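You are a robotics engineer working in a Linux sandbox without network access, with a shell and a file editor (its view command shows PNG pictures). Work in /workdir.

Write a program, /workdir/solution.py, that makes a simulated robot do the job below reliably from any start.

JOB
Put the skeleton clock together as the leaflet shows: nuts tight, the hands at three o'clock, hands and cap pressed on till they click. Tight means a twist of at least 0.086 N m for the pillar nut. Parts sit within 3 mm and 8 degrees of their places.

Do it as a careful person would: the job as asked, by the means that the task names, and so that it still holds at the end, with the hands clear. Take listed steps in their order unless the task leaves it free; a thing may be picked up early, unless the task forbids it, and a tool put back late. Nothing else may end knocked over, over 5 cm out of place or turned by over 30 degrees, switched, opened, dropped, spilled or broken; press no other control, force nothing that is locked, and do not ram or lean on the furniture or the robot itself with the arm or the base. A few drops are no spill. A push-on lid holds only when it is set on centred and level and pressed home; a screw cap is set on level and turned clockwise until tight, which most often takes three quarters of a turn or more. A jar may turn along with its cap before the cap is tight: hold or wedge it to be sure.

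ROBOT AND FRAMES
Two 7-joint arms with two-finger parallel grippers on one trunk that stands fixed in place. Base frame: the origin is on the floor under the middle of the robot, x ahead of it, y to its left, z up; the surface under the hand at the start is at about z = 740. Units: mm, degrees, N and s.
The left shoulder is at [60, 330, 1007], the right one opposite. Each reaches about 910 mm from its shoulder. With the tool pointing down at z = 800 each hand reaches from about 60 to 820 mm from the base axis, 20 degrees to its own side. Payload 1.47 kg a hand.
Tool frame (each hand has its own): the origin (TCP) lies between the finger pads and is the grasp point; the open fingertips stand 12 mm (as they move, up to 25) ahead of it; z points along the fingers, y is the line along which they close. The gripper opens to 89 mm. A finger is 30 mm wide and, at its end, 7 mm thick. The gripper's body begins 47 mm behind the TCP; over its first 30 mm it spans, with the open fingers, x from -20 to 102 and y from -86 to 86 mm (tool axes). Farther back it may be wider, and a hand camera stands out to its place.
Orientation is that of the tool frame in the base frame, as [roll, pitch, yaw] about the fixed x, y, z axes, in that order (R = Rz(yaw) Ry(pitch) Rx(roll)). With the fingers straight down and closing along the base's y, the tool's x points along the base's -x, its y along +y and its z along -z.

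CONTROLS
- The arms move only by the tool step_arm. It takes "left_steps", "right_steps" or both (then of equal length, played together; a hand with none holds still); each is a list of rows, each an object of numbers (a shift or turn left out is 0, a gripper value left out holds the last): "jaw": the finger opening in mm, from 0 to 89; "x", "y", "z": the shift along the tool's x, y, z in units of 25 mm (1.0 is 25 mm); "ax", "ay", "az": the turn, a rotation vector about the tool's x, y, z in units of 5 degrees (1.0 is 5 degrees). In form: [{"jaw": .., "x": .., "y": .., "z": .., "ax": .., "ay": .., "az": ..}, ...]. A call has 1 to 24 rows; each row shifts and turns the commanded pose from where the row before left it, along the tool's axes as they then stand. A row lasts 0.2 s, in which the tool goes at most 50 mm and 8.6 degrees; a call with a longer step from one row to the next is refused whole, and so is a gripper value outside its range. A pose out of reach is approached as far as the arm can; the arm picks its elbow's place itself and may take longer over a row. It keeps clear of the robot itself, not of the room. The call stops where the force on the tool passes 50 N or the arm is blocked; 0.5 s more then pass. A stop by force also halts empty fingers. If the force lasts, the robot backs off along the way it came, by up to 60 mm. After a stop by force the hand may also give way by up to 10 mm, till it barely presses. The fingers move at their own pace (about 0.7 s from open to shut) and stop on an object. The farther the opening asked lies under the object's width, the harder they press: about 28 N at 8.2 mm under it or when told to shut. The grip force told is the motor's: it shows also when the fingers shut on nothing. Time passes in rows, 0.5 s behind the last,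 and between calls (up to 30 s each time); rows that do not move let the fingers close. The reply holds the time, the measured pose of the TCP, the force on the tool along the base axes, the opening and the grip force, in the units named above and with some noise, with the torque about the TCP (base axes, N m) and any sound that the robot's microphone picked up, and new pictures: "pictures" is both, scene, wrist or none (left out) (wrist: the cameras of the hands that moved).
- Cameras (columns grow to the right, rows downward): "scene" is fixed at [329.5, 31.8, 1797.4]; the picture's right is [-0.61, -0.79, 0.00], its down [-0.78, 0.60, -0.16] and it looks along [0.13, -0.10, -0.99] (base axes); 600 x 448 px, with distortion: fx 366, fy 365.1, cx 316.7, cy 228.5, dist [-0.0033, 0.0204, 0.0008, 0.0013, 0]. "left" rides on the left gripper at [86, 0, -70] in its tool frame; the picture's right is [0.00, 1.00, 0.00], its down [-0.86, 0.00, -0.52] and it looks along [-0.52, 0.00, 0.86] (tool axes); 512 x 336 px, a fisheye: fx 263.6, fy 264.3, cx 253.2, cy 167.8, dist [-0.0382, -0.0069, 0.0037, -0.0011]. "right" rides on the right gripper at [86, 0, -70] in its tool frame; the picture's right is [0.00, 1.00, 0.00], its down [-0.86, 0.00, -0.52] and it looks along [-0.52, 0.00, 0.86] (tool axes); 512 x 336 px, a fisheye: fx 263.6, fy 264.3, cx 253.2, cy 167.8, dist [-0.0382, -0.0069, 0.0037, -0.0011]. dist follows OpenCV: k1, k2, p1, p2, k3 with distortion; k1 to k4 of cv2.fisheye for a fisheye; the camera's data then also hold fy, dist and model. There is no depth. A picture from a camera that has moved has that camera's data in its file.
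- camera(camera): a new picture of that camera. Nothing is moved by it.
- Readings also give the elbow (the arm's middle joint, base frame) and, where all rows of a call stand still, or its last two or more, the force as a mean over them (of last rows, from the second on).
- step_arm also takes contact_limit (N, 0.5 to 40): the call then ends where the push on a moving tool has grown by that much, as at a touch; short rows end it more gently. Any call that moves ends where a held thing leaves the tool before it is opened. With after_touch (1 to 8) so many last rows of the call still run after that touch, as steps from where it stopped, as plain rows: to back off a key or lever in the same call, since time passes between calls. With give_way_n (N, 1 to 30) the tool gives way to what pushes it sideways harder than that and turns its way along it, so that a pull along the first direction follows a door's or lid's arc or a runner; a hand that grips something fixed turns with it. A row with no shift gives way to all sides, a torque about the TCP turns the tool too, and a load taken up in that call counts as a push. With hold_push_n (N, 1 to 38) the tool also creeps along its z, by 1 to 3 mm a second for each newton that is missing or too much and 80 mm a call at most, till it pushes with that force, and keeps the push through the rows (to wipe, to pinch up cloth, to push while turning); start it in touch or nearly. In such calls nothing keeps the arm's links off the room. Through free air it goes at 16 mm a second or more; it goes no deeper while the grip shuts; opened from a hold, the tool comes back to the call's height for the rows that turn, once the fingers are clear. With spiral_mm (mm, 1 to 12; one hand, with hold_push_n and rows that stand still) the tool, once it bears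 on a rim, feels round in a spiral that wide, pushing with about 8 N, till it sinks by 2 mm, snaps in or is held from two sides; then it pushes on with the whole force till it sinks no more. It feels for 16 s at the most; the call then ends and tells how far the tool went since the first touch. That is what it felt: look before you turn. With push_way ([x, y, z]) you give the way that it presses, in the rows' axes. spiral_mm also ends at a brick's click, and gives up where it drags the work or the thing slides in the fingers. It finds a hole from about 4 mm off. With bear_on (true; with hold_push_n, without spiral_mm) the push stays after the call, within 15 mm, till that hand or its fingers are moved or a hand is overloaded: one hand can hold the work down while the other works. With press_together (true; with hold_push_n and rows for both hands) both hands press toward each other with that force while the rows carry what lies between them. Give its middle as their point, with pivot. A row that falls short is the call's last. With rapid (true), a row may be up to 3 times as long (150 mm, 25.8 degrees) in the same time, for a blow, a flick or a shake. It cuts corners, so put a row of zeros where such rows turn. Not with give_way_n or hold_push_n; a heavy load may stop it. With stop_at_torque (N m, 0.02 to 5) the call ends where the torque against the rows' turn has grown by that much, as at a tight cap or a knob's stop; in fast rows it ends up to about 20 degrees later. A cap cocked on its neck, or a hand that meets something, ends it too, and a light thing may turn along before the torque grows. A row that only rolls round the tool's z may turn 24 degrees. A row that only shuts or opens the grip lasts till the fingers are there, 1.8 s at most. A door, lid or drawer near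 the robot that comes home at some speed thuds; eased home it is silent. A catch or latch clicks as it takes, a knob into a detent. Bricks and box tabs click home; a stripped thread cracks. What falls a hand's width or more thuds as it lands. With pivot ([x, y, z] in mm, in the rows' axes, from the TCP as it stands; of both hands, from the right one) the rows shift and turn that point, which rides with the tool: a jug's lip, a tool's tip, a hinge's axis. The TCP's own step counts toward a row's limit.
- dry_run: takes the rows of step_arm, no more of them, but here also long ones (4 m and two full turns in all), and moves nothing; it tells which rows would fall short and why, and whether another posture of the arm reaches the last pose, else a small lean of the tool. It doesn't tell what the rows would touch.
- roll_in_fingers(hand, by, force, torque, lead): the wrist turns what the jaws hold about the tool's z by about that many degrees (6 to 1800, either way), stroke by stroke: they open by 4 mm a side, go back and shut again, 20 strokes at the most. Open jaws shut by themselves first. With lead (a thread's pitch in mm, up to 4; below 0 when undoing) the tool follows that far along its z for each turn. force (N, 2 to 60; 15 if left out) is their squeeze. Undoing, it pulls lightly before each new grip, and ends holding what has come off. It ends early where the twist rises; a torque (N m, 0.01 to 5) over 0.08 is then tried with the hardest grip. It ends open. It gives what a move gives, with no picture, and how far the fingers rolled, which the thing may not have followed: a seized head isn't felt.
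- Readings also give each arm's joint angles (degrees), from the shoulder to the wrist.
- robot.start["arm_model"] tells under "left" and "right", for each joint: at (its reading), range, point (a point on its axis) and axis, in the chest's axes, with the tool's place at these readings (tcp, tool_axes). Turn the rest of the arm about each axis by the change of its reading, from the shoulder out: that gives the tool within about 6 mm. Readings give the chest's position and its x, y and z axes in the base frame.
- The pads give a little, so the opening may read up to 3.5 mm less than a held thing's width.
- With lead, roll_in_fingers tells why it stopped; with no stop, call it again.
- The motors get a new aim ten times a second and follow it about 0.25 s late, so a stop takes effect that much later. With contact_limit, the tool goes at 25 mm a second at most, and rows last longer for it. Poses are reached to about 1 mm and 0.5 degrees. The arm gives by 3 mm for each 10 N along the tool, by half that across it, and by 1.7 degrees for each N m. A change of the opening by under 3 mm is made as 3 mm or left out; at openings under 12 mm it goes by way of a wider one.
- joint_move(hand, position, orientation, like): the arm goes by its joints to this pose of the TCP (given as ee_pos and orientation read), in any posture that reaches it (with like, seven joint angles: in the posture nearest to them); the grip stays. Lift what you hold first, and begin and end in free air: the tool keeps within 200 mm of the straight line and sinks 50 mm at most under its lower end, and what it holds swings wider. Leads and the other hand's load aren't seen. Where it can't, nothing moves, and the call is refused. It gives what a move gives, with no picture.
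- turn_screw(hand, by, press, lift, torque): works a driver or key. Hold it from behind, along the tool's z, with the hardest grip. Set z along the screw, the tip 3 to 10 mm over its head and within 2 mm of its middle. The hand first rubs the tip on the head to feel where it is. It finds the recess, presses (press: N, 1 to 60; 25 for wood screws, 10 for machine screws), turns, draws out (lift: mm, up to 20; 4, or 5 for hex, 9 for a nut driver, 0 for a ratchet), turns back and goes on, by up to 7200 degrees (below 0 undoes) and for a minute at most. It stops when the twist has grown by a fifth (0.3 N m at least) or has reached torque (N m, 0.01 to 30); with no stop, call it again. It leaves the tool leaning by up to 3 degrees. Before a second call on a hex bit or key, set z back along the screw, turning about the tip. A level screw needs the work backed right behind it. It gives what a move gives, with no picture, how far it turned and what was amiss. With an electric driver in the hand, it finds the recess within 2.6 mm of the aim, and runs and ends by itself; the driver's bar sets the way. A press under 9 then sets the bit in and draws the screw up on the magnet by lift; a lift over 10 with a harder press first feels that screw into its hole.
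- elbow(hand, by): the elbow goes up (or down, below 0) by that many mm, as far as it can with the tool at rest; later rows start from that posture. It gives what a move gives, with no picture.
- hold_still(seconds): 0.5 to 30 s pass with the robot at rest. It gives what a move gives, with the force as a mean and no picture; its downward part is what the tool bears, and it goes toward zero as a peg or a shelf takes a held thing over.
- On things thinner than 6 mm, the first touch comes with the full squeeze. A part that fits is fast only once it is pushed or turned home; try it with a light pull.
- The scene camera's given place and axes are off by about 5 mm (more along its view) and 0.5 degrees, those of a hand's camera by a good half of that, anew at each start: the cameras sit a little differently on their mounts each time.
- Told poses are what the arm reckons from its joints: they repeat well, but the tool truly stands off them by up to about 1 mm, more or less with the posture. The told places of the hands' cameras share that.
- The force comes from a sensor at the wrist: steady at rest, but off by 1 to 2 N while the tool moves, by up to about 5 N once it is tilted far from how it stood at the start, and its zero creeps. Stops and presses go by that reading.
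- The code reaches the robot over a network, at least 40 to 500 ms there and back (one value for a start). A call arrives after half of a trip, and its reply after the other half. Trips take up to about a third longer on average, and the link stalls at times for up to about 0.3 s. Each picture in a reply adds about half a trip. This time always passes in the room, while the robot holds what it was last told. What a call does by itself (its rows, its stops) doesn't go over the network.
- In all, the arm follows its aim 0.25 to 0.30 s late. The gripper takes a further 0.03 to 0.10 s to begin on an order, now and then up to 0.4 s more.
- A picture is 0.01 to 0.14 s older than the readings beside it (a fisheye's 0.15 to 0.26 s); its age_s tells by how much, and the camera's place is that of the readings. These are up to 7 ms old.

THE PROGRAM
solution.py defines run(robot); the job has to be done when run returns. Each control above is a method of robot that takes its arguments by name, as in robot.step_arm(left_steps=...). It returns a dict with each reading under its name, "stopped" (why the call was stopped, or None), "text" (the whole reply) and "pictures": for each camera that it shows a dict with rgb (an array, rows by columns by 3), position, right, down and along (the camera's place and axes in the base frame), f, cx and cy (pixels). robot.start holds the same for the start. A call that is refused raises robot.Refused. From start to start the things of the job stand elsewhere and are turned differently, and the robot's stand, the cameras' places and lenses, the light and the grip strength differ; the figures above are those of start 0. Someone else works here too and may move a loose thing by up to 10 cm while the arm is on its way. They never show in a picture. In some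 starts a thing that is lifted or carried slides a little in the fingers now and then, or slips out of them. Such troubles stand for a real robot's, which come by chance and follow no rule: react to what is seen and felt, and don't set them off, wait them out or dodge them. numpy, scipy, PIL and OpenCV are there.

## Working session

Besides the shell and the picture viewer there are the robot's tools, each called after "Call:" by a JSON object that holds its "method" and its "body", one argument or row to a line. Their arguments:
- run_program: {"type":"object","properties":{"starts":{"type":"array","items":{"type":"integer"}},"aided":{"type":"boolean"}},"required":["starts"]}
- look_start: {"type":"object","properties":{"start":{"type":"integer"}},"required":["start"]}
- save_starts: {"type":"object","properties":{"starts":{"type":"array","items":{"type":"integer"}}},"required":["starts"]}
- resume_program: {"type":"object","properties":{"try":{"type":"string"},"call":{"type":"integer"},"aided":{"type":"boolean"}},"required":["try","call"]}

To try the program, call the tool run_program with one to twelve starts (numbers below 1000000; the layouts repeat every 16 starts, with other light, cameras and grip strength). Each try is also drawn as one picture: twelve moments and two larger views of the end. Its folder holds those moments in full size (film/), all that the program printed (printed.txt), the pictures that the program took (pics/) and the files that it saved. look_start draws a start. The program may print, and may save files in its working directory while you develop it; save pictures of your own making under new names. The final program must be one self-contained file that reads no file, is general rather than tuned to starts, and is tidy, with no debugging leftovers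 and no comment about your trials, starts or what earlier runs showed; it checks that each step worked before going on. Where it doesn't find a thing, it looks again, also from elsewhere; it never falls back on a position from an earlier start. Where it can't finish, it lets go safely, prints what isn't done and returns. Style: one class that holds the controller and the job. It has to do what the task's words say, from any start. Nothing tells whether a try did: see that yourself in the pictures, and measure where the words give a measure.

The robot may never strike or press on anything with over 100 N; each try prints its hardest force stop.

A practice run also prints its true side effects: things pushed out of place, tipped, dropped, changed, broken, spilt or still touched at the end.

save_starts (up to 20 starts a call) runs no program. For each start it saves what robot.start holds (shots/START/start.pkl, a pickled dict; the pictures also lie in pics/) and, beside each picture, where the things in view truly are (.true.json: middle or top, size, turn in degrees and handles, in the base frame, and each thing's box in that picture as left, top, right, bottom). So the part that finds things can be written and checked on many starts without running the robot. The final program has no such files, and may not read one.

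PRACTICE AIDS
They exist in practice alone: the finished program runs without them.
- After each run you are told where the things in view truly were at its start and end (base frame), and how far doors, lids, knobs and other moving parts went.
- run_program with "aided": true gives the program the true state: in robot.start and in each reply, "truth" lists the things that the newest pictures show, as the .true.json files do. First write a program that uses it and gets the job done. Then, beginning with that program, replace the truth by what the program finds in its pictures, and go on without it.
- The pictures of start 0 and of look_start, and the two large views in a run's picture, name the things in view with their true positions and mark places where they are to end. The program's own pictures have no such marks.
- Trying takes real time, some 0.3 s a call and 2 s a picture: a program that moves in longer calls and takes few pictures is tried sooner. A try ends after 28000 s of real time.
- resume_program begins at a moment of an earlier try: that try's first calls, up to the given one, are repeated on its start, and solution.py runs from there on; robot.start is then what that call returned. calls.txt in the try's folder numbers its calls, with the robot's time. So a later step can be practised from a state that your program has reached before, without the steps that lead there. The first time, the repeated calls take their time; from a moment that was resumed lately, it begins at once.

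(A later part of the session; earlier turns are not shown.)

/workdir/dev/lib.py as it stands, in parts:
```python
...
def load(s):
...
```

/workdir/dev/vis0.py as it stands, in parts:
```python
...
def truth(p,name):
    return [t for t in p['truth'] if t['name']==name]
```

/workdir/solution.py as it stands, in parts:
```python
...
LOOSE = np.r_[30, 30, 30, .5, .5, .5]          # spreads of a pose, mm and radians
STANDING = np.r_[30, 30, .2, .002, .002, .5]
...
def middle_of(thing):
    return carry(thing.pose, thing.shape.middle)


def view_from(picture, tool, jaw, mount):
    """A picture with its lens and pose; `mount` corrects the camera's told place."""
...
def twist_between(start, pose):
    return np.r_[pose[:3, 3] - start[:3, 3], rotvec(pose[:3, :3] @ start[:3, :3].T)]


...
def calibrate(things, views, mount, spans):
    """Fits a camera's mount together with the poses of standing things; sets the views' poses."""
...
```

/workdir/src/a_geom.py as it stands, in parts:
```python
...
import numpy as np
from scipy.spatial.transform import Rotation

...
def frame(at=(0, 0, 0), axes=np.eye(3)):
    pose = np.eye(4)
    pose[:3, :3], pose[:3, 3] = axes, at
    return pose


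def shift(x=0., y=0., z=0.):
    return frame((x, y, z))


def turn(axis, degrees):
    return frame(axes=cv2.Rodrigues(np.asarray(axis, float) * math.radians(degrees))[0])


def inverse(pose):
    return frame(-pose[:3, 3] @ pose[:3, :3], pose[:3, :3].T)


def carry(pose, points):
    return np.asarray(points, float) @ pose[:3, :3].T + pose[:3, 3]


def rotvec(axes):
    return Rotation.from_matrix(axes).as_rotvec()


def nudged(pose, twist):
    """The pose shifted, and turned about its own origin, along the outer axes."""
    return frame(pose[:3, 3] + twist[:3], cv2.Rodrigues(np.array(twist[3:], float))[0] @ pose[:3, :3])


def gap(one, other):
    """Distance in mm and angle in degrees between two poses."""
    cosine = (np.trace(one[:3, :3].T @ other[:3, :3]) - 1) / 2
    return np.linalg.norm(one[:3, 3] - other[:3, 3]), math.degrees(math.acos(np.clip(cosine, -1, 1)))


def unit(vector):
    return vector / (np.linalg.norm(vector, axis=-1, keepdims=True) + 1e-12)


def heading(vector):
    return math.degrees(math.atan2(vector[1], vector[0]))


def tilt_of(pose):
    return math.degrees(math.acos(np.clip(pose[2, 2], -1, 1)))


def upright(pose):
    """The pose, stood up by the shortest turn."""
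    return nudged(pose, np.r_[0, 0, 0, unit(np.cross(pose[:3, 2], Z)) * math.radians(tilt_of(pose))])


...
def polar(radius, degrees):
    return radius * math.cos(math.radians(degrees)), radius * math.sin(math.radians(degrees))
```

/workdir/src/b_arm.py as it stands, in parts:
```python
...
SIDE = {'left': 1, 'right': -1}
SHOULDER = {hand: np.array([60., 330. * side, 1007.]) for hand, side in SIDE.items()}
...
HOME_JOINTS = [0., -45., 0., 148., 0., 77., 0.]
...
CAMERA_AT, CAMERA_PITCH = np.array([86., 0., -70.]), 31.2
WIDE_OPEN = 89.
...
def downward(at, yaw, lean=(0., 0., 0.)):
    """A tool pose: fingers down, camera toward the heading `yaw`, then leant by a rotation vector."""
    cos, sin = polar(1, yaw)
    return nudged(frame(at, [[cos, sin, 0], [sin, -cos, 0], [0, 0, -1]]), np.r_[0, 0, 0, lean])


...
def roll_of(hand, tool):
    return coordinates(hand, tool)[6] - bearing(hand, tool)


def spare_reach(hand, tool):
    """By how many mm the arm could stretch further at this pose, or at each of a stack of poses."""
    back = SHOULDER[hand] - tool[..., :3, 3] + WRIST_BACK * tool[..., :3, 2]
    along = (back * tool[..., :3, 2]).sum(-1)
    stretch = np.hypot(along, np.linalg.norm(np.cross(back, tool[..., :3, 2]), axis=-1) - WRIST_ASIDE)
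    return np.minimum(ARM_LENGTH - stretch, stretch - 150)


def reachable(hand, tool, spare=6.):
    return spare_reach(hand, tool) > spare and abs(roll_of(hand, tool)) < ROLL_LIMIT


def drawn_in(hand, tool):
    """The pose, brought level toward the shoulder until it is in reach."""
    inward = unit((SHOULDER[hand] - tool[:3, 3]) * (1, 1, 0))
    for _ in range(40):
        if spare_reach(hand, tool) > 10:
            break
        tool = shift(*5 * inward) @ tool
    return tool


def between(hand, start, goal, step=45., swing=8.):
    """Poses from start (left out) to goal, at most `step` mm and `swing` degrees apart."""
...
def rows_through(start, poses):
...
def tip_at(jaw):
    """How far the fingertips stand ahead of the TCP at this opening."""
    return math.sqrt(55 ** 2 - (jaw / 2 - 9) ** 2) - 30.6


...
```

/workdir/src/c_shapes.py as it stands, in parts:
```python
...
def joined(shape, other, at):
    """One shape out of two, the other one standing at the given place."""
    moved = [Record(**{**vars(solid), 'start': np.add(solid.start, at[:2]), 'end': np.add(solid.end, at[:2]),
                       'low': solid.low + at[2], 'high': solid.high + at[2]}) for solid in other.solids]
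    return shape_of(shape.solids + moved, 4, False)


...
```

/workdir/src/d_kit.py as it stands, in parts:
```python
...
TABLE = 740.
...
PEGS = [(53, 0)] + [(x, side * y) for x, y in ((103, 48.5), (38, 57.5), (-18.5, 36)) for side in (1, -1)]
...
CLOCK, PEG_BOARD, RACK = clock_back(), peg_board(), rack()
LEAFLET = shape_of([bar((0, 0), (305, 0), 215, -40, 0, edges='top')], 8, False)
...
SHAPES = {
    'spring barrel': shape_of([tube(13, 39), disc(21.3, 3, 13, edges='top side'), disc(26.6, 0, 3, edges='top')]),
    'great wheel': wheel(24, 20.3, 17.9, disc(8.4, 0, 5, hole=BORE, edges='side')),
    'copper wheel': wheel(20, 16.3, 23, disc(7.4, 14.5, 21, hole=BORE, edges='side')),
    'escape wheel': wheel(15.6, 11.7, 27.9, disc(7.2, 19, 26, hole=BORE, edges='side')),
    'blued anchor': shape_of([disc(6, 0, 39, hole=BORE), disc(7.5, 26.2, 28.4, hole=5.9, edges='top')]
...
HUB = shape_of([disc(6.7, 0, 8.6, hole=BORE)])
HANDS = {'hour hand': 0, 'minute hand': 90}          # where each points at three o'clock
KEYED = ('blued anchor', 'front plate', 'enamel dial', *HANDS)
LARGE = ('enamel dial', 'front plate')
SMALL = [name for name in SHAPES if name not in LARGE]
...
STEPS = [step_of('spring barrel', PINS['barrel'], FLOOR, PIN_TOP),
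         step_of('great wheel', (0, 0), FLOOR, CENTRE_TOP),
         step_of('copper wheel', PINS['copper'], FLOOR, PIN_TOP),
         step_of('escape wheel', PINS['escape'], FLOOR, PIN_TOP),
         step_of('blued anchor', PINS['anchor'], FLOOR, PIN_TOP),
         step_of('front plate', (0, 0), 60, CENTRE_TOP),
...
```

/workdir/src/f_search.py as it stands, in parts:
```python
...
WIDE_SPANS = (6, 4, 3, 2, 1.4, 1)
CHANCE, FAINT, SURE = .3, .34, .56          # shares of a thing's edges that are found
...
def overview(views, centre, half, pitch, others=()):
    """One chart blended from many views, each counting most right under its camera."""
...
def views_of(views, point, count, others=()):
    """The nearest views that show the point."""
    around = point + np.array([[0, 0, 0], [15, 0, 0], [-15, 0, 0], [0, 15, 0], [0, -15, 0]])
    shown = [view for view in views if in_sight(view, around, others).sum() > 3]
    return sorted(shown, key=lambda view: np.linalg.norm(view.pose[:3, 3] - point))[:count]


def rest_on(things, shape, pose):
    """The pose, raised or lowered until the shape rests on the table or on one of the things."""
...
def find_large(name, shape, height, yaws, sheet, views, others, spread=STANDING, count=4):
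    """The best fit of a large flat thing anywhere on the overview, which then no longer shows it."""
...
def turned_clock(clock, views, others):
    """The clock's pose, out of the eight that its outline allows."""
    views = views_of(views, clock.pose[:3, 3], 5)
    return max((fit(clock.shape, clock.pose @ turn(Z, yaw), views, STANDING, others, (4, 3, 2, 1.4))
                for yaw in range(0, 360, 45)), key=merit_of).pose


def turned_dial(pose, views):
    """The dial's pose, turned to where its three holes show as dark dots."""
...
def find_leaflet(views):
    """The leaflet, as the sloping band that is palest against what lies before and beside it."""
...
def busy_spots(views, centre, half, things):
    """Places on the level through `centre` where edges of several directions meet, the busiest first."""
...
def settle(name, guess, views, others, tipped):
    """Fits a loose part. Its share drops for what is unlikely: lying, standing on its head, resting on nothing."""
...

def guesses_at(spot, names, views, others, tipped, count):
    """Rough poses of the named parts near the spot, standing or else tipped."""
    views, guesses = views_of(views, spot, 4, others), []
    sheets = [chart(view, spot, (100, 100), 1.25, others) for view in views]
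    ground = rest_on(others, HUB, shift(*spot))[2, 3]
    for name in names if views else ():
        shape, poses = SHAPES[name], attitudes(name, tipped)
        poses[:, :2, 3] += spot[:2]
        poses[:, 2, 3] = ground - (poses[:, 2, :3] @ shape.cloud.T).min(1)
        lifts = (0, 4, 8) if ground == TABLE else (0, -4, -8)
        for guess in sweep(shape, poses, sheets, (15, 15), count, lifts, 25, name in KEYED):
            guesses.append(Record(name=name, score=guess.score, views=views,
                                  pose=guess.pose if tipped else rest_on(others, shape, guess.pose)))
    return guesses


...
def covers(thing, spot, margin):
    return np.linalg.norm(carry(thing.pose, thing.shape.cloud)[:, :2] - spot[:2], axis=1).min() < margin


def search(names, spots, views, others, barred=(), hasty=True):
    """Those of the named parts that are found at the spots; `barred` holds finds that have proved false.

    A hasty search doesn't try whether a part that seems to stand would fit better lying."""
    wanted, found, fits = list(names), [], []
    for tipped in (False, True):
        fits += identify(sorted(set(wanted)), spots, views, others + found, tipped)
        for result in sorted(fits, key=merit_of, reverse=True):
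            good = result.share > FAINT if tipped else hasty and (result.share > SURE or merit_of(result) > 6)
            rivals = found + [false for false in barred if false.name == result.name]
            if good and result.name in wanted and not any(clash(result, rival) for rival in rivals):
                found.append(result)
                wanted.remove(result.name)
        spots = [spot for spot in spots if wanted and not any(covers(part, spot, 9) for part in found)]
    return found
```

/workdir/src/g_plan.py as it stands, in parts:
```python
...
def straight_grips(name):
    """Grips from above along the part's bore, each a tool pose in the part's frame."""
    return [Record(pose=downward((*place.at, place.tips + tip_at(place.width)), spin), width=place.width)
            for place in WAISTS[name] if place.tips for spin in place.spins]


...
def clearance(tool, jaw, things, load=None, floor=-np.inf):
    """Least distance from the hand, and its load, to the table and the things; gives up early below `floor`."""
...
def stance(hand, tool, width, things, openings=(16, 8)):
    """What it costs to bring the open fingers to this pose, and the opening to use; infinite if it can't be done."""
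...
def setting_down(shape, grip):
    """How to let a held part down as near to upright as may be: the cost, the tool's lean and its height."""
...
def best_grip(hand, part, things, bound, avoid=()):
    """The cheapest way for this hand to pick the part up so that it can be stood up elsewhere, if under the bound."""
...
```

```bash
cd /workdir && cat > src/h_job.py <<'E'


# ---------------------------------------------------------------- the controller and the job

HOME = {hand: downward((310, 330 * side, 1000), 0) for hand, side in SIDE.items()}
SURVEY_LINES = {'right': (-350, -190, -30), 'left': (130, 290)}
SURVEY_POSTS = ((470, 0), (550, 20), (670, 31), (790, 31))          # the camera's x and the tool's lean
SURVEY_HEIGHT = 1000
WORK_AREA = np.array([[-390, -305], [310, 685]])                    # corners, from the peg board's middle
ROOM = 18.
NUT_TWIST, NUT_PITCH = .15, .8
PECKS = [(0, 0)] + [polar(radius, angle + 25 * radius) for radius in (1.3, 2.6) for angle in range(0, 360, 60)]
ATTEMPTS = 14


class Clockmaker:
    """Puts the clock together, one arm at a time. A RuntimeError stands for a setback that may be tried again."""

    def __init__(self, robot):
        self.robot, self.state = robot, robot.start
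        self.hand = self.aim = self.load = self.clock = None
        self.mounts = {hand: np.eye(4) for hand in SIDE}
        self.fixtures, self.parts, self.steps_left = {}, [], list(STEPS)
        self.barred, self.failed_grips = [], []
        self.surveys, self.clicked = 0, False

    # ------------------------------------------------------------ what is known

    def tool(self):
        axes = Rotation.from_euler('xyz', self.state[self.hand + '_orientation'], degrees=True).as_matrix()
        return frame(self.state[self.hand + '_ee_pos'], axes)

    def jaw(self):
        return self.state[self.hand + '_grip_width']

    def things(self, *without):
        known = [self.clock, *self.fixtures.values(), *self.parts]
        return [thing for thing in known if thing and not any(thing is other for other in without)]

    def forget(self, part):
        self.parts = [other for other in self.parts if other is not part]

    def missing(self):
        names = [step.name for step in self.steps_left]
        for part in self.parts:
            names.remove(part.name)
        return names

    def work_area(self):
        return WORK_AREA + self.fixtures['peg board'].pose[:2, 3]

    # ------------------------------------------------------------ moving

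    def order(self, control, **arguments):
        """Calls one of the robot's controls and tells why it stopped early, if it did."""
        try:
            self.state = getattr(self.robot, control)(**arguments)
        except self.robot.Refused as refusal:
            raise RuntimeError(f'the robot refused {control}: {refusal}') from None
        self.clicked |= any(sound in str(self.state.get('heard')) for sound in ('snap', 'click'))
        if self.state['stopped']:
            self.aim = self.tool()
        return self.state['stopped'] or ''

    def play(self, poses=(), jaw=None, still=0, **options):
        """Takes the working hand through the poses and tells whether a touch ended that."""
        rows = rows_through(self.aim, poses) + [{} for _ in range(still)]
        if jaw is not None:
            rows[0]['jaw'] = float(jaw)
        for first in range(0, len(rows), 24):
            stopped = self.order('step_arm', **{self.hand + '_steps': rows[first:first + 24]}, **options)
            if self.load and ('left the tool' in stopped or self.jaw() < self.load.width - 4):
                self.aim = self.tool()
                raise RuntimeError(f'the {self.let_go().name} slipped out of the fingers')
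            if 'contact_limit' in options and 'as much as was asked' in stopped:
                return True
            if stopped:
                raise RuntimeError(stopped)
        if len(poses):
            self.aim = nudged(poses[-1], .2 * twist_between(poses[-1], self.tool()) * ('contact_limit' not in options))
        return False

    def move(self, goal, step=45., jaw=None, route=None):
        """Goes to the goal, straight or by the route, and checks that it got there."""
        for _ in range(3):
            self.play(route or between(self.hand, self.aim, goal, step), jaw)
            if np.less(gap(self.tool(), goal), (3, 2)).all():
                return
            self.aim, route = self.tool(), None
        raise RuntimeError('the arm fell short of its goal')

    def feel(self, goal, force, step=2.):
        return self.play(between(self.hand, self.aim, goal, step), contact_limit=force)

    def rise(self, height):
        self.move(drawn_in(self.hand, shift(z=height) @ self.aim, 3), 12)

    def back_off(self, distance):
        self.move(drawn_in(self.hand, self.aim @ shift(z=-distance), 3), 12)

    def set_jaw(self, jaw):
        self.play(jaw=jaw, still=1)

    def travel(self, goal, jaw=None):
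        """Goes up, across and down to the goal, by the lowest way that keeps clear of everything."""
        def leg(*stations):
            return [drawn_in(self.hand, pose, 3) for start, end in zip(stations, stations[1:])
                    for pose in between(self.hand, start, end, 35)]

        things, width = self.things(), self.jaw() if jaw is None else jaw
        for inward, height in itertools.product((0, 160), (0, 830, 870, 910, 950, 1000)):
            first, last = (shift(z=max(height - end[2, 3], 0)) @ end for end in (self.aim, goal))
            ways = [shift(x=-inward * (end[0, 3] > 600)) @ end for end in (first, last)] if inward else []
            across = leg(first, *ways, last)
            if all(clearance(pose, width, things, self.load, ROOM) >= ROOM for pose in [first, *across]):
                break
        if height > self.aim[2, 3]:
            self.play(leg(self.aim, first))
        self.move(goal, jaw=jaw, route=across + (leg(last, goal) if height > goal[2, 3] else []))

    def go_home(self):
        angles = Rotation.from_matrix(HOME[self.hand][:3, :3]).as_euler('xyz', degrees=True)
        self.order('joint_move', hand=self.hand, position=HOME[self.hand][:3, 3].tolist(), orientation=angles.tolist(),
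                   like=HOME_JOINTS)
        self.aim = self.tool()

    def park(self):
        self.travel(HOME[self.hand], WIDE_OPEN)
        self.go_home()

    def use(self, hand):
        if hand != self.hand:
            self.park()
            self.hand = hand
            self.aim = self.tool()

    # ------------------------------------------------------------ looking

    def look(self):
        self.play(still=1, pictures='wrist')
        return view_from(self.state['pictures'][self.hand], self.tool(), self.jaw(), self.mounts[self.hand])

    def look_round(self, place, distance=175, angles=((-80, 28), (0, 28), (80, 28))):
        """Views of a place from several sides, each given by the tool's roll and the camera's slant."""
        views, outward = [], heading(place - SHOULDER[self.hand])
        for roll, slant in angles[::-1 if roll_of(self.hand, self.aim) > 0 else 1]:
            for farther, lean in itertools.product((0, 35, 80), range(0, 49, 6)):
                camera = (shift(*place) @ turn(Z, outward) @ turn(Y, -lean) @ downward((0, 0, 0), roll)
                          @ turn(Y, -slant) @ shift(z=-distance - farther))
                tool = camera @ turn(Y, CAMERA_PITCH) @ shift(*-CAMERA_AT)
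                if reachable(self.hand, tool, 14) and clearance(tool, WIDE_OPEN, self.things(), floor=ROOM) > ROOM + 2:
                    self.travel(tool, WIDE_OPEN)
                    views.append(self.look())
                    break
        return views

    def scan(self):
        """Views of the whole table by both hands, from other places each time."""
        views, aside = {}, (0, 55, -45)[self.surveys % 3]
        self.surveys += 1
        for hand in sorted(SIDE, key=lambda hand: hand != self.hand):
            self.use(hand)
            views[hand] = []
            for line, y in enumerate(SURVEY_LINES[hand]):
                for x, lean in SURVEY_POSTS[::-1 if line % 2 else 1]:
                    camera = downward((x - abs(aside) * .7, y + aside, SURVEY_HEIGHT), 0) @ turn(Y, lean)
                    self.travel(drawn_in(hand, camera @ shift(*-CAMERA_AT)), WIDE_OPEN)
                    views[hand].append(self.look())
        return views

    def find_large_things(self, views):
        """Finds the clock, the peg board, the rack, the dial and the plate, as far as they are still apart."""
        sheet, found = overview(views, np.array([620, 0, TABLE + 14]), (440, 600), 3.5), {}
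        left = [step.name for step in self.steps_left]
        for name, shape, height, yaws in (('enamel dial', SHAPES['enamel dial'], 12, [0]),
                                          ('clock', CLOCK, 0, range(0, 45, 5)),
                                          ('peg board', PEG_BOARD, 0, range(0, 360, 4)),
                                          ('front plate', SHAPES['front plate'], 12, range(0, 360, 6)),
                                          ('rack', RACK, 0, range(0, 360, 4))):
            if name not in LARGE or name in left:
                found[name] = find_large(name, shape, TABLE + height, yaws, sheet, views, list(found.values()),
                                         LOOSE if name in LARGE else STANDING)
        return found

    def calibrate_camera(self, survey_views):
        """Finds how the working hand's camera sits on its mount, from views all round the clock."""
        angles = ((-125, 42), (-65, 28), (0, 0), (0, 30), (65, 28), (125, 42))
        views = self.look_round(self.clock.pose[:3, 3] + 57 * Z, 235, angles)
        _, mount = calibrate([self.clock], views, np.eye(4), (6, 4, 3, 2, 2, 1.4, 1.4, 1, 1))
        self.clock.pose = fit(CLOCK, self.clock.pose, views, STANDING, (), WIDE_SPANS).pose
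        flat = [self.fixtures['peg board'], *self.parts]
        for view in survey_views:
            view.pose = view.told @ mount
        for thing in flat:
            thing.pose = fit(thing.shape, thing.pose, views_of(survey_views, middle_of(thing), 5), LOOSE * (1, 1, 0.1, .02, .02, 1),
                             (), WIDE_SPANS).pose
        _, self.mounts[self.hand] = calibrate([self.clock], views + survey_views, mount, (2, 1.4, 1, 1))

    def get_ready(self):
        for self.hand in SIDE:
            self.go_home()
        scans = self.scan()
        views = [*scans['left'], *scans['right']]
        found = self.find_large_things(views)
        self.clock = found['clock']
        self.clock.pose = turned_clock(self.clock, views, ())
        self.fixtures = {'peg board': found['peg board'], 'rack': found['rack'], 'leaflet': find_leaflet(views)}
        for hand in sorted(SIDE, key=lambda hand: hand != self.hand):
            self.use(hand)
            self.calibrate_camera(scans[hand])
        self.take_stock(views)

    def take_stock(self, views):
        """Renews all that is known from views of the whole table."""
        found = self.find_large_things(views)
        self.fixtures.update({name: found[name] for name in ('peg board', 'rack')})
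        self.parts = [part for part in self.parts if part.name in SMALL]
        for name in LARGE:
            if name in found and found[name].share > FAINT:
                self.parts.append(settle_large(found[name], views, self.things()))
        low, high = self.work_area()
        self.review(views, (low + high) / 2, (high - low) / 2, SMALL)

    def spots_in(self, views, centre, half):
        """Busy places in an area that no known thing accounts for."""
        board, (low, high) = self.fixtures['peg board'], self.work_area()
        marks = carry(board.pose, [(*at, 0) for at in PEGS + list(itertools.product((133, -133), (80, -80)))])
        return [spot for spot in busy_spots(views, np.r_[centre, TABLE + 10], half, self.things(*self.parts))
                if (low < spot[:2]).all() and (spot[:2] < high).all()
                and np.linalg.norm((marks - spot)[:, :2], axis=1).min() > 6
                and not any(covers(thing, spot, 5) for thing in self.things(board))]

    def review(self, views, centre, half, names=()):
        """Checks the small parts known in an area, then looks there for those gone and the named ones, if missing."""
        names = list(names)
        for part in self.parts:
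            close = views_of(views, middle_of(part), 4, [self.clock])
            if part.name in SMALL and len(close) > 1 and (np.abs(middle_of(part)[:2] - centre) < half).all():
                self.forget(part)
                result = settle(part.name, part.pose, close, self.things(), tilt_of(part.pose) > 9)
                self.parts += [result] * bool(result.share > FAINT)
                names += [part.name] * bool(result.share <= FAINT)
        wanted = [name for name in self.missing() if name in names]
        if wanted:
            self.parts += search(wanted, self.spots_in(views, centre, half), views, self.things(), self.barred)

    def examine(self, part):
        """Looks closely where a part is thought to be. Gives it as now seen, or None if it isn't there."""
        place = carry(part.pose, part.shape.middle * (.4, .4, 1))
        reach = {hand: min(spare_reach(hand, downward(place + 60 * Z, 0)), 0) + 40 * (hand == self.hand) for hand in SIDE}
        self.use(max(SIDE, key=reach.get))
        views = self.look_round(place, 175 + 60 * (part.name in LARGE))
        self.forget(part)
        if part.name in LARGE:
            seen = [settle_large(part, views, self.things())]
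        else:
            self.review(views, place[:2], (75, 75))
            spots = [place * (1, 1, 0) + (TABLE + 10) * Z] + self.spots_in(views, place[:2], (34, 34))[:3]
            seen = search([part.name], spots, views, self.things(), self.barred, hasty=False)
        if seen and seen[0].share > FAINT:
            self.parts += seen
            return seen[0]
        self.barred.append(part)
        self.review(views, place[:2], (140, 140), [part.name])
        return None

    def locate(self, name):
        """A part of this name, freshly seen from close by; the table is searched again if it is lost."""
        for _ in range(8):
            known = [part for part in self.parts if part.name == name]
            if known:
                part = self.examine(min(known, key=lambda part: tilt_of(part.pose) + part.pose[0, 3] / 20))
                if part:
                    return part
            else:
                if self.surveys % 2 == 0:
                    self.barred = []
                self.take_stock(sum(self.scan().values(), []))
        raise LookupError(f'the {name} is nowhere to be seen')

    def check_clock(self, view, others):
        """Renews the clock's pose from the working hand's present view."""
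        level = shift(*self.clock.pose[:2, 3], TABLE) @ turn(Z, heading(self.clock.pose[:, 0]))
        seen = fit(self.clock.shape, level, [view], STANDING, others)
        if seen.share < CHANCE:
            self.clock.pose = fit(self.clock.shape, level, [view], STANDING, others, (12, 9, *WIDE_SPANS)).pose
            raise RuntimeError('the clock is not where it was')
        self.clock.pose = seen.pose

    # ------------------------------------------------------------ planning

    def seat_of(self, step):
        return self.clock.pose @ step.seat

    def reach_for(self, hand, step):
        """By how many mm this arm reaches beyond what the step needs."""
        tools = np.array([self.seat_of(step) @ grip.pose for grip in straight_grips(step.name)])
        return spare_reach(hand, shift(z=step.entry + 15) @ tools).max()

    def plan_fitting(self, part, step):
        """The best grip with which one hand can take the part straight to its seat, if there is one."""
        best, bound, grips = None, 60, straight_grips(part.name)
        for hand in SIDE if tilt_of(part.pose) < 10 else ():
            tools = [self.seat_of(step) @ grip.pose for grip in grips]
            seats = [stance(hand, tool, grip.width, self.things(part), (7,))[0]
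                     if reachable(hand, shift(z=step.entry + 15) @ tool, 2) else np.inf for tool, grip in zip(tools, grips)]
            for index, grip in enumerate(grips):
                fitting = index if part.name in KEYED else np.argmin(seats)
                cost, tool = seats[fitting] + 1.5 * (hand != self.hand), part.pose @ grip.pose
                if cost < bound and not any(np.less(gap(tool, failed), (8, 20)).all() for failed in self.failed_grips):
                    extra, jaw = stance(hand, tool, grip.width, self.things())
                    if cost + extra < bound:
                        bound, best = cost + extra, Record(hand=hand, grip=grip, jaw=jaw, fitting=grips[fitting].pose)
        return best

    def plan_staging(self, part, *without):
        """The best grip with which to stand the part up elsewhere, if there is one."""
        best = None
        for hand in sorted(SIDE, key=lambda hand: hand != self.hand):
            best = best_grip(hand, part, self.things(part, *without), best.cost - 2 if best else 70, self.failed_grips) or best
        return best

    def free_place(self):
        """A tool pose that lets the load down on bare table, where the arm that is to fit it can stand over it."""
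        part, things, (low, high) = self.load.part, self.things(), self.work_area()
        _, lean, height = setting_down(part.shape, Record(pose=inverse(self.load.pose), width=self.load.width))
        step = next(step for step in self.steps_left if step.name == part.name)
        places = np.array([(x, y, TABLE) for x in np.arange(max(low[0] + 70, 340), high[0] - 140, 25)
                           for y in np.arange(low[1] + 80, high[1] - 200, 25)])
        taken = cKDTree(np.vstack([carry(thing.pose, thing.shape.cloud)[:, :2] for thing in things]))
        room = taken.query(places[:, :2])[0] - part.shape.extent
        above = np.array([downward(place + 90 * Z, 0) for place in places])
        spare = {hand: np.minimum(spare_reach(hand, above), self.reach_for(hand, step) + 35) - 25 * (hand != self.hand)
                 for hand in SIDE}
        costs = (150 / np.clip(room, 1, 80) + np.linalg.norm(places - self.aim[:3, 3], axis=1) / 300
                 + np.maximum(45 - np.maximum(*spare.values()), 0) / 10 + 99 * (spare_reach(self.hand, above) < 0))
        options = []
        for index in np.argsort(costs)[:40:3]:
            for yaw in range(0, 360, 30):
                tool = downward((0, 0, 0), yaw) @ turn(Y, lean)
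                tool[:3, 3] = places[index] + height * Z - carry(tool @ self.load.pose, part.shape.middle) * (1, 1, 0)
                options.append((costs[index] + stance(self.hand, tool, self.load.width, things, (12,))[0]
                                + 50 * (rest_on(things, HUB, shift(*places[index]))[2, 3] > TABLE)
                                + 100 / max(clearance(shift(z=24) @ tool, self.load.width, things, self.load), 1), tool))
        return min(options, key=lambda option: option[0])[1]

    # ------------------------------------------------------------ handling

    def grasp(self, thing, plan):
        """Comes in along the fingers, after a last look, and shuts them; gives the tool pose that was aimed at."""
        self.use(plan.hand)
        tool, wide = thing.pose @ plan.grip.pose, min(plan.grip.width + 26, WIDE_OPEN)
        self.failed_grips.append(tool)
        back = next((back for back in (45, 65, 85) if clearance(tool @ shift(z=-back), wide, self.things()) > 6), 105)
        self.travel(drawn_in(self.hand, tool @ shift(z=-back), 3), wide)
        seen = fit(thing.shape, thing.pose, [self.look()], STANDING, self.things(thing))
        if seen.share < CHANCE - .05 or gap(seen.pose, thing.pose)[0] > 6:
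            raise RuntimeError(f'the {thing.name} has moved')
        round_and_upright = thing.name in SMALL and thing.name not in KEYED and tilt_of(thing.pose) < 9
        thing.pose = frame(seen.pose[:3, 3], (thing if round_and_upright else seen).pose[:3, :3])
        tool = thing.pose @ plan.grip.pose
        self.move(drawn_in(self.hand, tool @ shift(z=5 - back), 1), jaw=plan.jaw)
        self.feel(tool, 4, 2.5)
        if gap(self.tool(), tool)[0] < 3:
            self.set_jaw(0)
            if abs(self.jaw() - plan.grip.width) < 1.8:
                self.failed_grips.pop()
                return tool
            self.set_jaw(plan.jaw)
        self.back_off(30)
        raise RuntimeError(f'the fingers did not get hold of the {thing.name}')

    def pick(self, part, plan):
        aside = inverse(self.grasp(part, plan))
        offset = (inverse(self.tool()) @ inverse(aside))[1, 3]
        self.load = Record(part=part, pose=shift(y=-offset) @ inverse(self.tool()) @ part.pose, width=self.jaw())
        self.forget(part)
        self.rise(25)

    def let_go(self):
        """Notes that the load is now a loose part again, somewhere under the hand."""
        part, pose, self.load = self.load.part, self.tool() @ self.load.pose, None
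        part.pose = rest_on(self.things(), part.shape, upright(pose) if tilt_of(pose) < 50 else pose)
        self.parts.append(part)
        return part

    def set_down(self):
        tool, width = self.free_place(), self.load.width
        self.travel(shift(z=26) @ tool)
        self.move(shift(z=12) @ tool)
        self.feel(shift(z=-1) @ tool, 3, 1.3)
        self.let_go()
        self.play(jaw=width + 12, still=3)
        self.back_off(40)

    def restage(self, part):
        """Stands the part up on a free place, or else first takes away a neighbour that is in the way."""
        plan = self.plan_staging(part)
        if not plan:
            near = sorted((other for other in self.parts if other is not part and other.name in SMALL),
                          key=lambda other: np.linalg.norm(middle_of(other) - middle_of(part)))[:3]
            blocking = next((other for other in near if self.plan_staging(part, other)), None)
            if not blocking and not self.plan_staging(part, *near):
                self.failed_grips = []
                raise RuntimeError(f'there is no way to grip the {part.name}')
            part = self.examine(blocking or near[0])
            plan = part and self.plan_staging(part)
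        if plan:
            self.pick(part, plan)
            self.set_down()

    def draw_clock_near(self):
        """Slides the clock toward an arm if one of its pins is out of reach."""
        worst = min(self.steps_left, key=lambda step: max(self.reach_for(hand, step) for hand in SIDE))
        hand = max(SIDE, key=lambda hand: self.reach_for(hand, worst))
        if self.reach_for(hand, worst) > 8:
            return
        way = unit((SHOULDER[hand] - self.clock.pose[:3, 3]) * (1, 1, 0))
        pull = shift(*way * (14 - self.reach_for(hand, worst)))
        options = [(stance(hand, self.clock.pose @ grip.pose, grip.width, self.things()), grip) for grip in straight_grips('clock')]
        (_, jaw), grip = min(options, key=lambda option: option[0][0] - (self.clock.pose @ option[1].pose)[:3, 3] @ way / 10)
        self.grasp(self.clock, Record(hand=hand, grip=grip, jaw=jaw))
        self.move(pull @ self.aim, 3)
        self.clock.pose = pull @ self.clock.pose
        self.set_jaw(jaw)
        self.rise(70)
        views = self.look_round(self.clock.pose[:3, 3] + 57 * Z, 235)
        self.clock.pose = fit(self.clock.shape, self.clock.pose, views, STANDING, (), (9, *WIDE_SPANS)).pose

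    # ------------------------------------------------------------ fitting

    def line_up(self, step, fitting):
        """Brings the load over its pin and, from a picture of both, gives the tool pose that seats it."""
        self.travel(shift(z=step.entry + 9) @ self.seat_of(step) @ fitting)
        view, part = self.look(), self.load.part
        seen = fit(part.shape, view.tool @ self.load.pose, [view], np.r_[.9, .7, .4, .01, .03, .025], axes=view.tool[:3, :3])
        if seen.share < CHANCE:
            raise RuntimeError(f'the {part.name} has shifted in the fingers')
        part.pose, self.load.pose = seen.pose, inverse(view.tool) @ seen.pose
        self.check_clock(view, [part, *self.parts])
        seat = self.seat_of(step)
        skew = heading((fitting @ self.load.pose)[:, 0]) if part.name in KEYED else 0
        tool = seat @ turn(Z, -skew) @ fitting
        return shift(*seat[:3, 3] - (tool @ self.load.pose)[:3, 3]) @ tool

    def height_over(self, tool):
        return self.tool()[2, 3] - tool[2, 3]

    def slide_down(self, tool, lowest, force):
        """Lowers the hand toward a height over the tool pose for as long as it gets on; gives the height reached."""
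        for _ in range(12):
            before = self.height_over(tool)
            touched = self.feel(shift(z=lowest) @ tool, force, 2.2 if before - lowest > 12 else 1.1)
            if not touched or before - self.height_over(tool) < .5 or self.height_over(tool) < lowest + 3:
                break
        return self.height_over(tool)

    def lower(self, step, tool):
        """Feels the load onto its pin and down to its seat; gives the tool pose that did it."""
        def turned(pose, yaw):
            foot = (pose @ self.load.pose)[:3, 3]
            return shift(*foot) @ turn(Z, yaw) @ shift(*-foot) @ pose

        wiggle = .8 if step.name in LARGE else 4.
        for index, (x, y) in enumerate(PECKS):
            trial = shift(x, y) @ turned(tool, (0, wiggle, -wiggle)[index % 3] * (step.name == 'enamel dial'))
            self.move(shift(z=step.entry + 6) @ trial)
            self.aim = self.tool()
            self.move(shift(z=step.entry + 3.5) @ trial)
            if self.slide_down(trial, step.entry - 6, 5) < step.entry - 2.5:
                break
        else:
            raise RuntimeError(f'the {step.name} did not find its pin')
        for yaw in (0, 1, -1, 2, -2):
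            tool = turned(trial, yaw * wiggle)
            if yaw:
                self.move(shift(z=self.height_over(tool) + 2.5) @ tool)
            if self.slide_down(tool, -1.5, 8 if step.name not in LARGE else 5) < step.proud + 2:
                return tool
        raise RuntimeError(f'the {step.name} does not go down')

    def tighten(self, tool):
        """Turns the nut until the twist rises, and again until it rises at once."""
        for _ in range(8):
            stopped = self.order('roll_in_fingers', hand=self.hand, by=1500, torque=NUT_TWIST, lead=NUT_PITCH)
            self.aim = self.tool()
            if 'twist' in stopped and self.state['fingers rolled'] < 120:
                return
            if stopped and 'twist' not in stopped:
                raise RuntimeError(stopped)
            self.move(shift(z=2.5) @ tool)
        raise RuntimeError('the nut does not get tight')

    def confirm(self, step, part):
        """Checks in a picture that the part is on its seat, turned as it should be."""
        view, seat = self.look(), self.seat_of(step)
        guess = shift(z=step.proud * (step.name != 'pillar nut')) @ seat
        seen = fit(part.shape, guess, [view], np.r_[.7, .7, 2, .01, .01, .3], self.things(part))
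        off, skew = gap(seen.pose, guess)
        if seen.share < CHANCE or off > 4 or (step.name in KEYED and skew > 5):
            part.pose = seen.pose
            raise RuntimeError(f'the {step.name} is not seen on its seat')

    def press(self, step, tool):
        """Feels the top of a small part with the fingertips, on both sides of its pin; presses a push fit till it clicks."""
        jaw = 0 if step.name == 'centre cap' else 7.5
        top = self.seat_of(step)[2, 3] + SHAPES[step.name].high.max() + tip_at(jaw)
        tool = shift(z=top - tool[2, 3]) @ tool
        self.move(shift(z=6) @ tool)
        self.set_jaw(jaw)
        height = self.slide_down(tool, -3.5, 4)
        for force in (14, 26, 38) if step.name in PUSHED else ():
            if not self.clicked:
                self.play(still=7, hold_push_n=force)
                self.aim = self.tool()
        self.move(shift(z=6) @ tool)
        self.set_jaw(20)
        self.rise(30)
        if not (self.clicked if step.name in PUSHED else abs(height) < 2.4):
            raise RuntimeError(f'the {step.name} is not home')

    def fit_part(self, step, part, plan):
        self.clicked = False
        self.pick(part, plan)
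        tool = self.lower(step, self.line_up(step, plan.fitting))
        self.let_go().pose = self.seat_of(step)
        if step.name == 'pillar nut':
            self.tighten(tool)
        else:
            self.set_jaw(plan.grip.width + 7)
        self.rise(45)
        self.confirm(step, part)
        if step.name in SMALL:
            self.press(step, tool)
        self.forget(part)
        self.clock.shape = joined(self.clock.shape, part.shape, step.seat[:3, 3])

    # ------------------------------------------------------------ the job

    def recover(self):
        """Leaves the working hand empty and in free air."""
        for _ in range(3):
            try:
                self.aim = self.tool()
                if self.load:
                    self.set_down()
                elif self.state[self.hand + '_gripper_force'] > 5:
                    self.set_jaw(self.jaw() + 10)
                return
            except RuntimeError as setback:
                print('Setback:', setback)

    def carry_out(self, step):
        self.barred, self.failed_grips = [], []
        for _ in range(ATTEMPTS):
            try:
                self.draw_clock_near()
                part = self.locate(step.name)
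                plan = self.plan_fitting(part, step)
                if plan:
                    return self.fit_part(step, part, plan)
                self.restage(part)
            except RuntimeError as setback:
                print('Setback:', setback)
                self.recover()
        raise LookupError(f'the {step.name} could not be fitted')

    def assemble(self):
        try:
            self.get_ready()
            while self.steps_left:
                self.carry_out(self.steps_left[0])
                del self.steps_left[0]
            print('The clock is put together.')
        except (LookupError, RuntimeError) as reason:
            print(f'Stopped: {reason}. Not fitted:', ', '.join(step.name for step in self.steps_left))
        try:
            self.recover()
            self.park()
        except RuntimeError as reason:
            print('The arm could not be parked:', reason)


def run(robot):
    Clockmaker(robot).assemble()
E
python - <<'E'
p='src/a_geom.py';s=open(p).read()
s=s.replace("from scipy.spatial.transform","from scipy.spatial import cKDTree\nfrom scipy.spatial.transform")
open(p,'w').write(s)
p='src/b_arm.py';s=open(p).read()
s=s.replace("def drawn_in(hand, tool):","def drawn_in(hand, tool, spare=10.):")
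s=s.replace("""    for _ in range(40):
        if spare_reach(hand, tool) > 10:
            break
        tool = shift(*5 * inward) @ tool
""","""    for _ in range(100):
        if spare_reach(hand, tool) > spare or np.linalg.norm((SHOULDER[hand] - tool[:3, 3])[:2]) < 450:
            break
        tool = shift(*2 * inward) @ tool
""")
open(p,'w').write(s)
p='src/d_kit.py';s=open(p).read()
s=s.replace("LARGE = (","PUSHED = (*HANDS, 'centre cap')\nLARGE = (")
open(p,'w').write(s)
p='src/f_search.py';s=open(p).read()
s=s.replace("def guesses_at(",'''def settle_large(part, views, others):
    """Fits the plate or the dial near where it is thought to be, and rests it on what lies under it."""
    views = views_of(views, middle_of(part), 5)
    result = fit(part.shape, part.pose, views, LOOSE, others, WIDE_SPANS)
    pose = upright(result.pose) if tilt_of(result.pose) < 2.5 else result.pose
    if part.name == 'enamel dial':
        pose = turned_dial(pose, views)
    rested = rest_on(others, part.shape, pose)
    pose = rested if gap(rested, pose)[0] < 4 else pose
    return Record(name=part.name, shape=part.shape, pose=pose, share=result.share, length=result.length)


def guesses_at(''')
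s=s.replace("""            rivals = found + [false for false in barred if false.name == result.name]
""","""            rivals = (found + [other for other in others if other.name in SMALL]
                      + [false for false in barred if false.name == result.name])
""")
open(p,'w').write(s)
E
cat > dev/hooks.py <<'E'


# ---- dev hooks
import builtins,pickle,time,traceback,os,sys
np.set_printoptions(precision=1,suppress=True,linewidth=220)
LOG=open('log.txt','w');DEV=Record(calls=0,shots=[],truth={},me=None,depth=0)
def log(*a): builtins.print(*a,file=LOG,flush=True)
def print(*a):
    log('!!',*a)
    if not str(a[0]).startswith('Setback'): builtins.print(*a)
def ps(T): return f"{T[:3,3].round(1)} y{heading(T[:,0] if tilt_of(T)<9 else T[:,2]):.1f} t{tilt_of(T):.1f}"
def desc(p):
    if not p: return str(p)
    s=f"{p.name} {ps(p.pose)} s{getattr(p,'share',0):.2f}"
    T=[t for t in DEV.truth.get(p.name,[])]
    if T:
        t=min(T,key=lambda t:np.linalg.norm(middle_of(p)-t['centre']));s+=f" (err {(middle_of(p)-t['centre']).round(0)} y{t['yaw']} t{t['tilt']})"
    return s
def hook(name,before=None,after=None):
    old=getattr(Clockmaker,name)
    def new(s,*a,**k):
        if before: before(s,*a,**k)
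        r=old(s,*a,**k)
        if after: after(s,r,*a,**k)
        return r
    setattr(Clockmaker,name,new)
def F(s): return np.array(s.state[s.hand+'_wrist_force'])
def stamp(s): return f"[c{DEV.calls} t{s.state['clock']:.0f} cpu{time.process_time():.0f}]"
def _order(s,r,control,**k):
    DEV.calls+=1
    if s.state.get('truth'):
        for n in {t['name'] for t in s.state['truth']}: DEV.truth[n]=[t for t in s.state['truth'] if t['name']==n]
    if s.state.get('heard'): log('    heard',s.state['heard'])
    if r and 'as much as' not in r: log('    stop',stamp(s),r[:150],F(s))
    if control=='roll_in_fingers': log('    rolled',s.state.get('fingers rolled'),s.state.get('strokes'),ps(s.tool()),s.state[s.hand+'_moment'])
    if 'hold_push_n' in k: log('    push',k['hold_push_n'],ps(s.tool()),F(s))
hook('order',after=_order)
def _look(s,v):
    p=dict(s.state['pictures'][s.hand]);T=s.tool();ok,jpg=cv2.imencode('.png',p.pop('rgb'));p.update(png=jpg,tcp=T[:3,3],R=T[:3,:3],jaw=s.jaw(),hand=s.hand,call=DEV.calls,tag=sys._getframe(2).f_code.co_name,truth=s.state.get('truth'),mount=s.mounts[s.hand])
    v.call=DEV.calls
    with open('shots.pkl','ab') as f: pickle.dump(p,f)
hook('look',after=_look)
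def save(s):
    d={k:v for k,v in vars(s).items() if k not in('robot','state')};d['clock']=Record(**{**vars(s.clock),'shape':None}) if s.clock else None
    for k in('parts','barred'): d[k]=[Record(**{**vars(p),'shape':None}) for p in d[k]]
    d['fixtures']={n:Record(**{**vars(p),'shape':None}) for n,p in d['fixtures'].items()}
    with open('states.pkl','ab') as f: pickle.dump((DEV.calls,d),f)
def restore(s,path,call):
    f=open(path,'rb')
    while True:
        c,d=pickle.load(f)
        if c==call: break
    vars(s).update(d);DEV.calls=call;S={**SHAPES,'peg board':PEG_BOARD,'rack':RACK,'leaflet':LEAFLET,'clock':CLOCK}
    for p in s.things()+s.barred: p.shape=S[p.name]
    s.steps_left=STEPS[len(STEPS)-len(s.steps_left):]
    for st in STEPS[:len(STEPS)-len(s.steps_left)]: s.clock.shape=joined(s.clock.shape,SHAPES[st.name],st.seat[:3,3])
hook('locate',before=lambda s,n:(save(s),log('==',n,stamp(s))))
hook('examine',before=lambda s,p:(save(s),log('  examine',desc(p))),after=lambda s,r,p:log('   ->',s.hand,desc(r),stamp(s)))
hook('calibrate_camera',after=lambda s,r,v:log('calib',s.hand,s.mounts[s.hand][:3,3],np.degrees(rotvec(s.mounts[s.hand][:3,:3])).round(2).tolist(),ps(s.clock.pose),stamp(s)))
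hook('take_stock',after=lambda s,r,v:log('stock',stamp(s),*['\n     '+desc(p) for p in s.things()],'\n     missing',s.missing()))
hook('grasp',before=lambda s,t,p:log('  grasp',t.name,p.hand,'w',p.grip.width,'jaw',p.jaw,f"tilt {180-tilt_of(t.pose@p.grip.pose):.0f} roll {roll_of(p.hand,t.pose@p.grip.pose):.0f} cost {getattr(p,'cost',0):.1f}"),after=lambda s,r,t,p:log('   held',s.jaw(),twist_between(r,s.tool())[:3],F(s)))
hook('free_place',after=lambda s,r:log('  place',ps(r@s.load.pose),f'tool tilt {180-tilt_of(r):.0f} roll {roll_of(s.hand,r):.0f}'))
hook('slide_down',after=lambda s,r,t,l,f:log(f'    slide to {l:.1f}: {r:.1f}',twist_between(t,s.tool())[:2],F(s)))
hook('fit_part',after=lambda s,r,st,p,pl:log('  DONE',desc(p),stamp(s)))
hook('recover',before=lambda s:log('  recover',stamp(s),ps(s.tool()),s.jaw()))
_fit=fit
def fit(shape,guess,views,*a,**k):
    r=_fit(shape,guess,views,*a,**k);who=sys._getframe(1).f_code.co_name
    if who in('grasp','line_up','check_clock','confirm','draw_clock_near'):
        d=twist_between(guess,r.pose);log(f'    {who} c{DEV.calls}',d[:3],np.degrees(d[3:]),f's{r.share:.2f} L{r.length:.0f}')
    return r
RESUME=None
def run(robot):
    s=Clockmaker(robot)
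    if RESUME: restore(s,f'/workdir/runs/{RESUME[0]}/states.pkl',RESUME[1]);s.get_ready=lambda:None
    try: s.assemble()
    except Exception: log(traceback.format_exc());builtins.print(traceback.format_exc()[-400:])
    log('end',stamp(s));builtins.print(stamp(s),'setbacks',open('log.txt').read().count('!! Setback'))
E
cat > mk.sh <<'E'
#!/bin/sh
# mk.sh dev [try call] | final
cd /workdir; cat src/[a-h]_*.py > solution.py
if [ "$1" = dev ]; then cat dev/hooks.py >> solution.py; [ -n "$2" ] && echo "RESUME=('$2',$3)" >> solution.py; fi
python -c "import ast;ast.parse(open('solution.py').read())" && wc -l solution.py
E
chmod +x mk.sh; ./mk.sh dev; head -5 runs/008_start2/calls.txt; python -m pyflakes solution.py 2>&1 | head
```

```text
1659 solution.py
1 3.8 s joint_move
2 7.3 s joint_move
3 7.4 s camera
4 10.0 s step_arm
5 13.1 s step_arm
python3.13: No module named pyflakes
```

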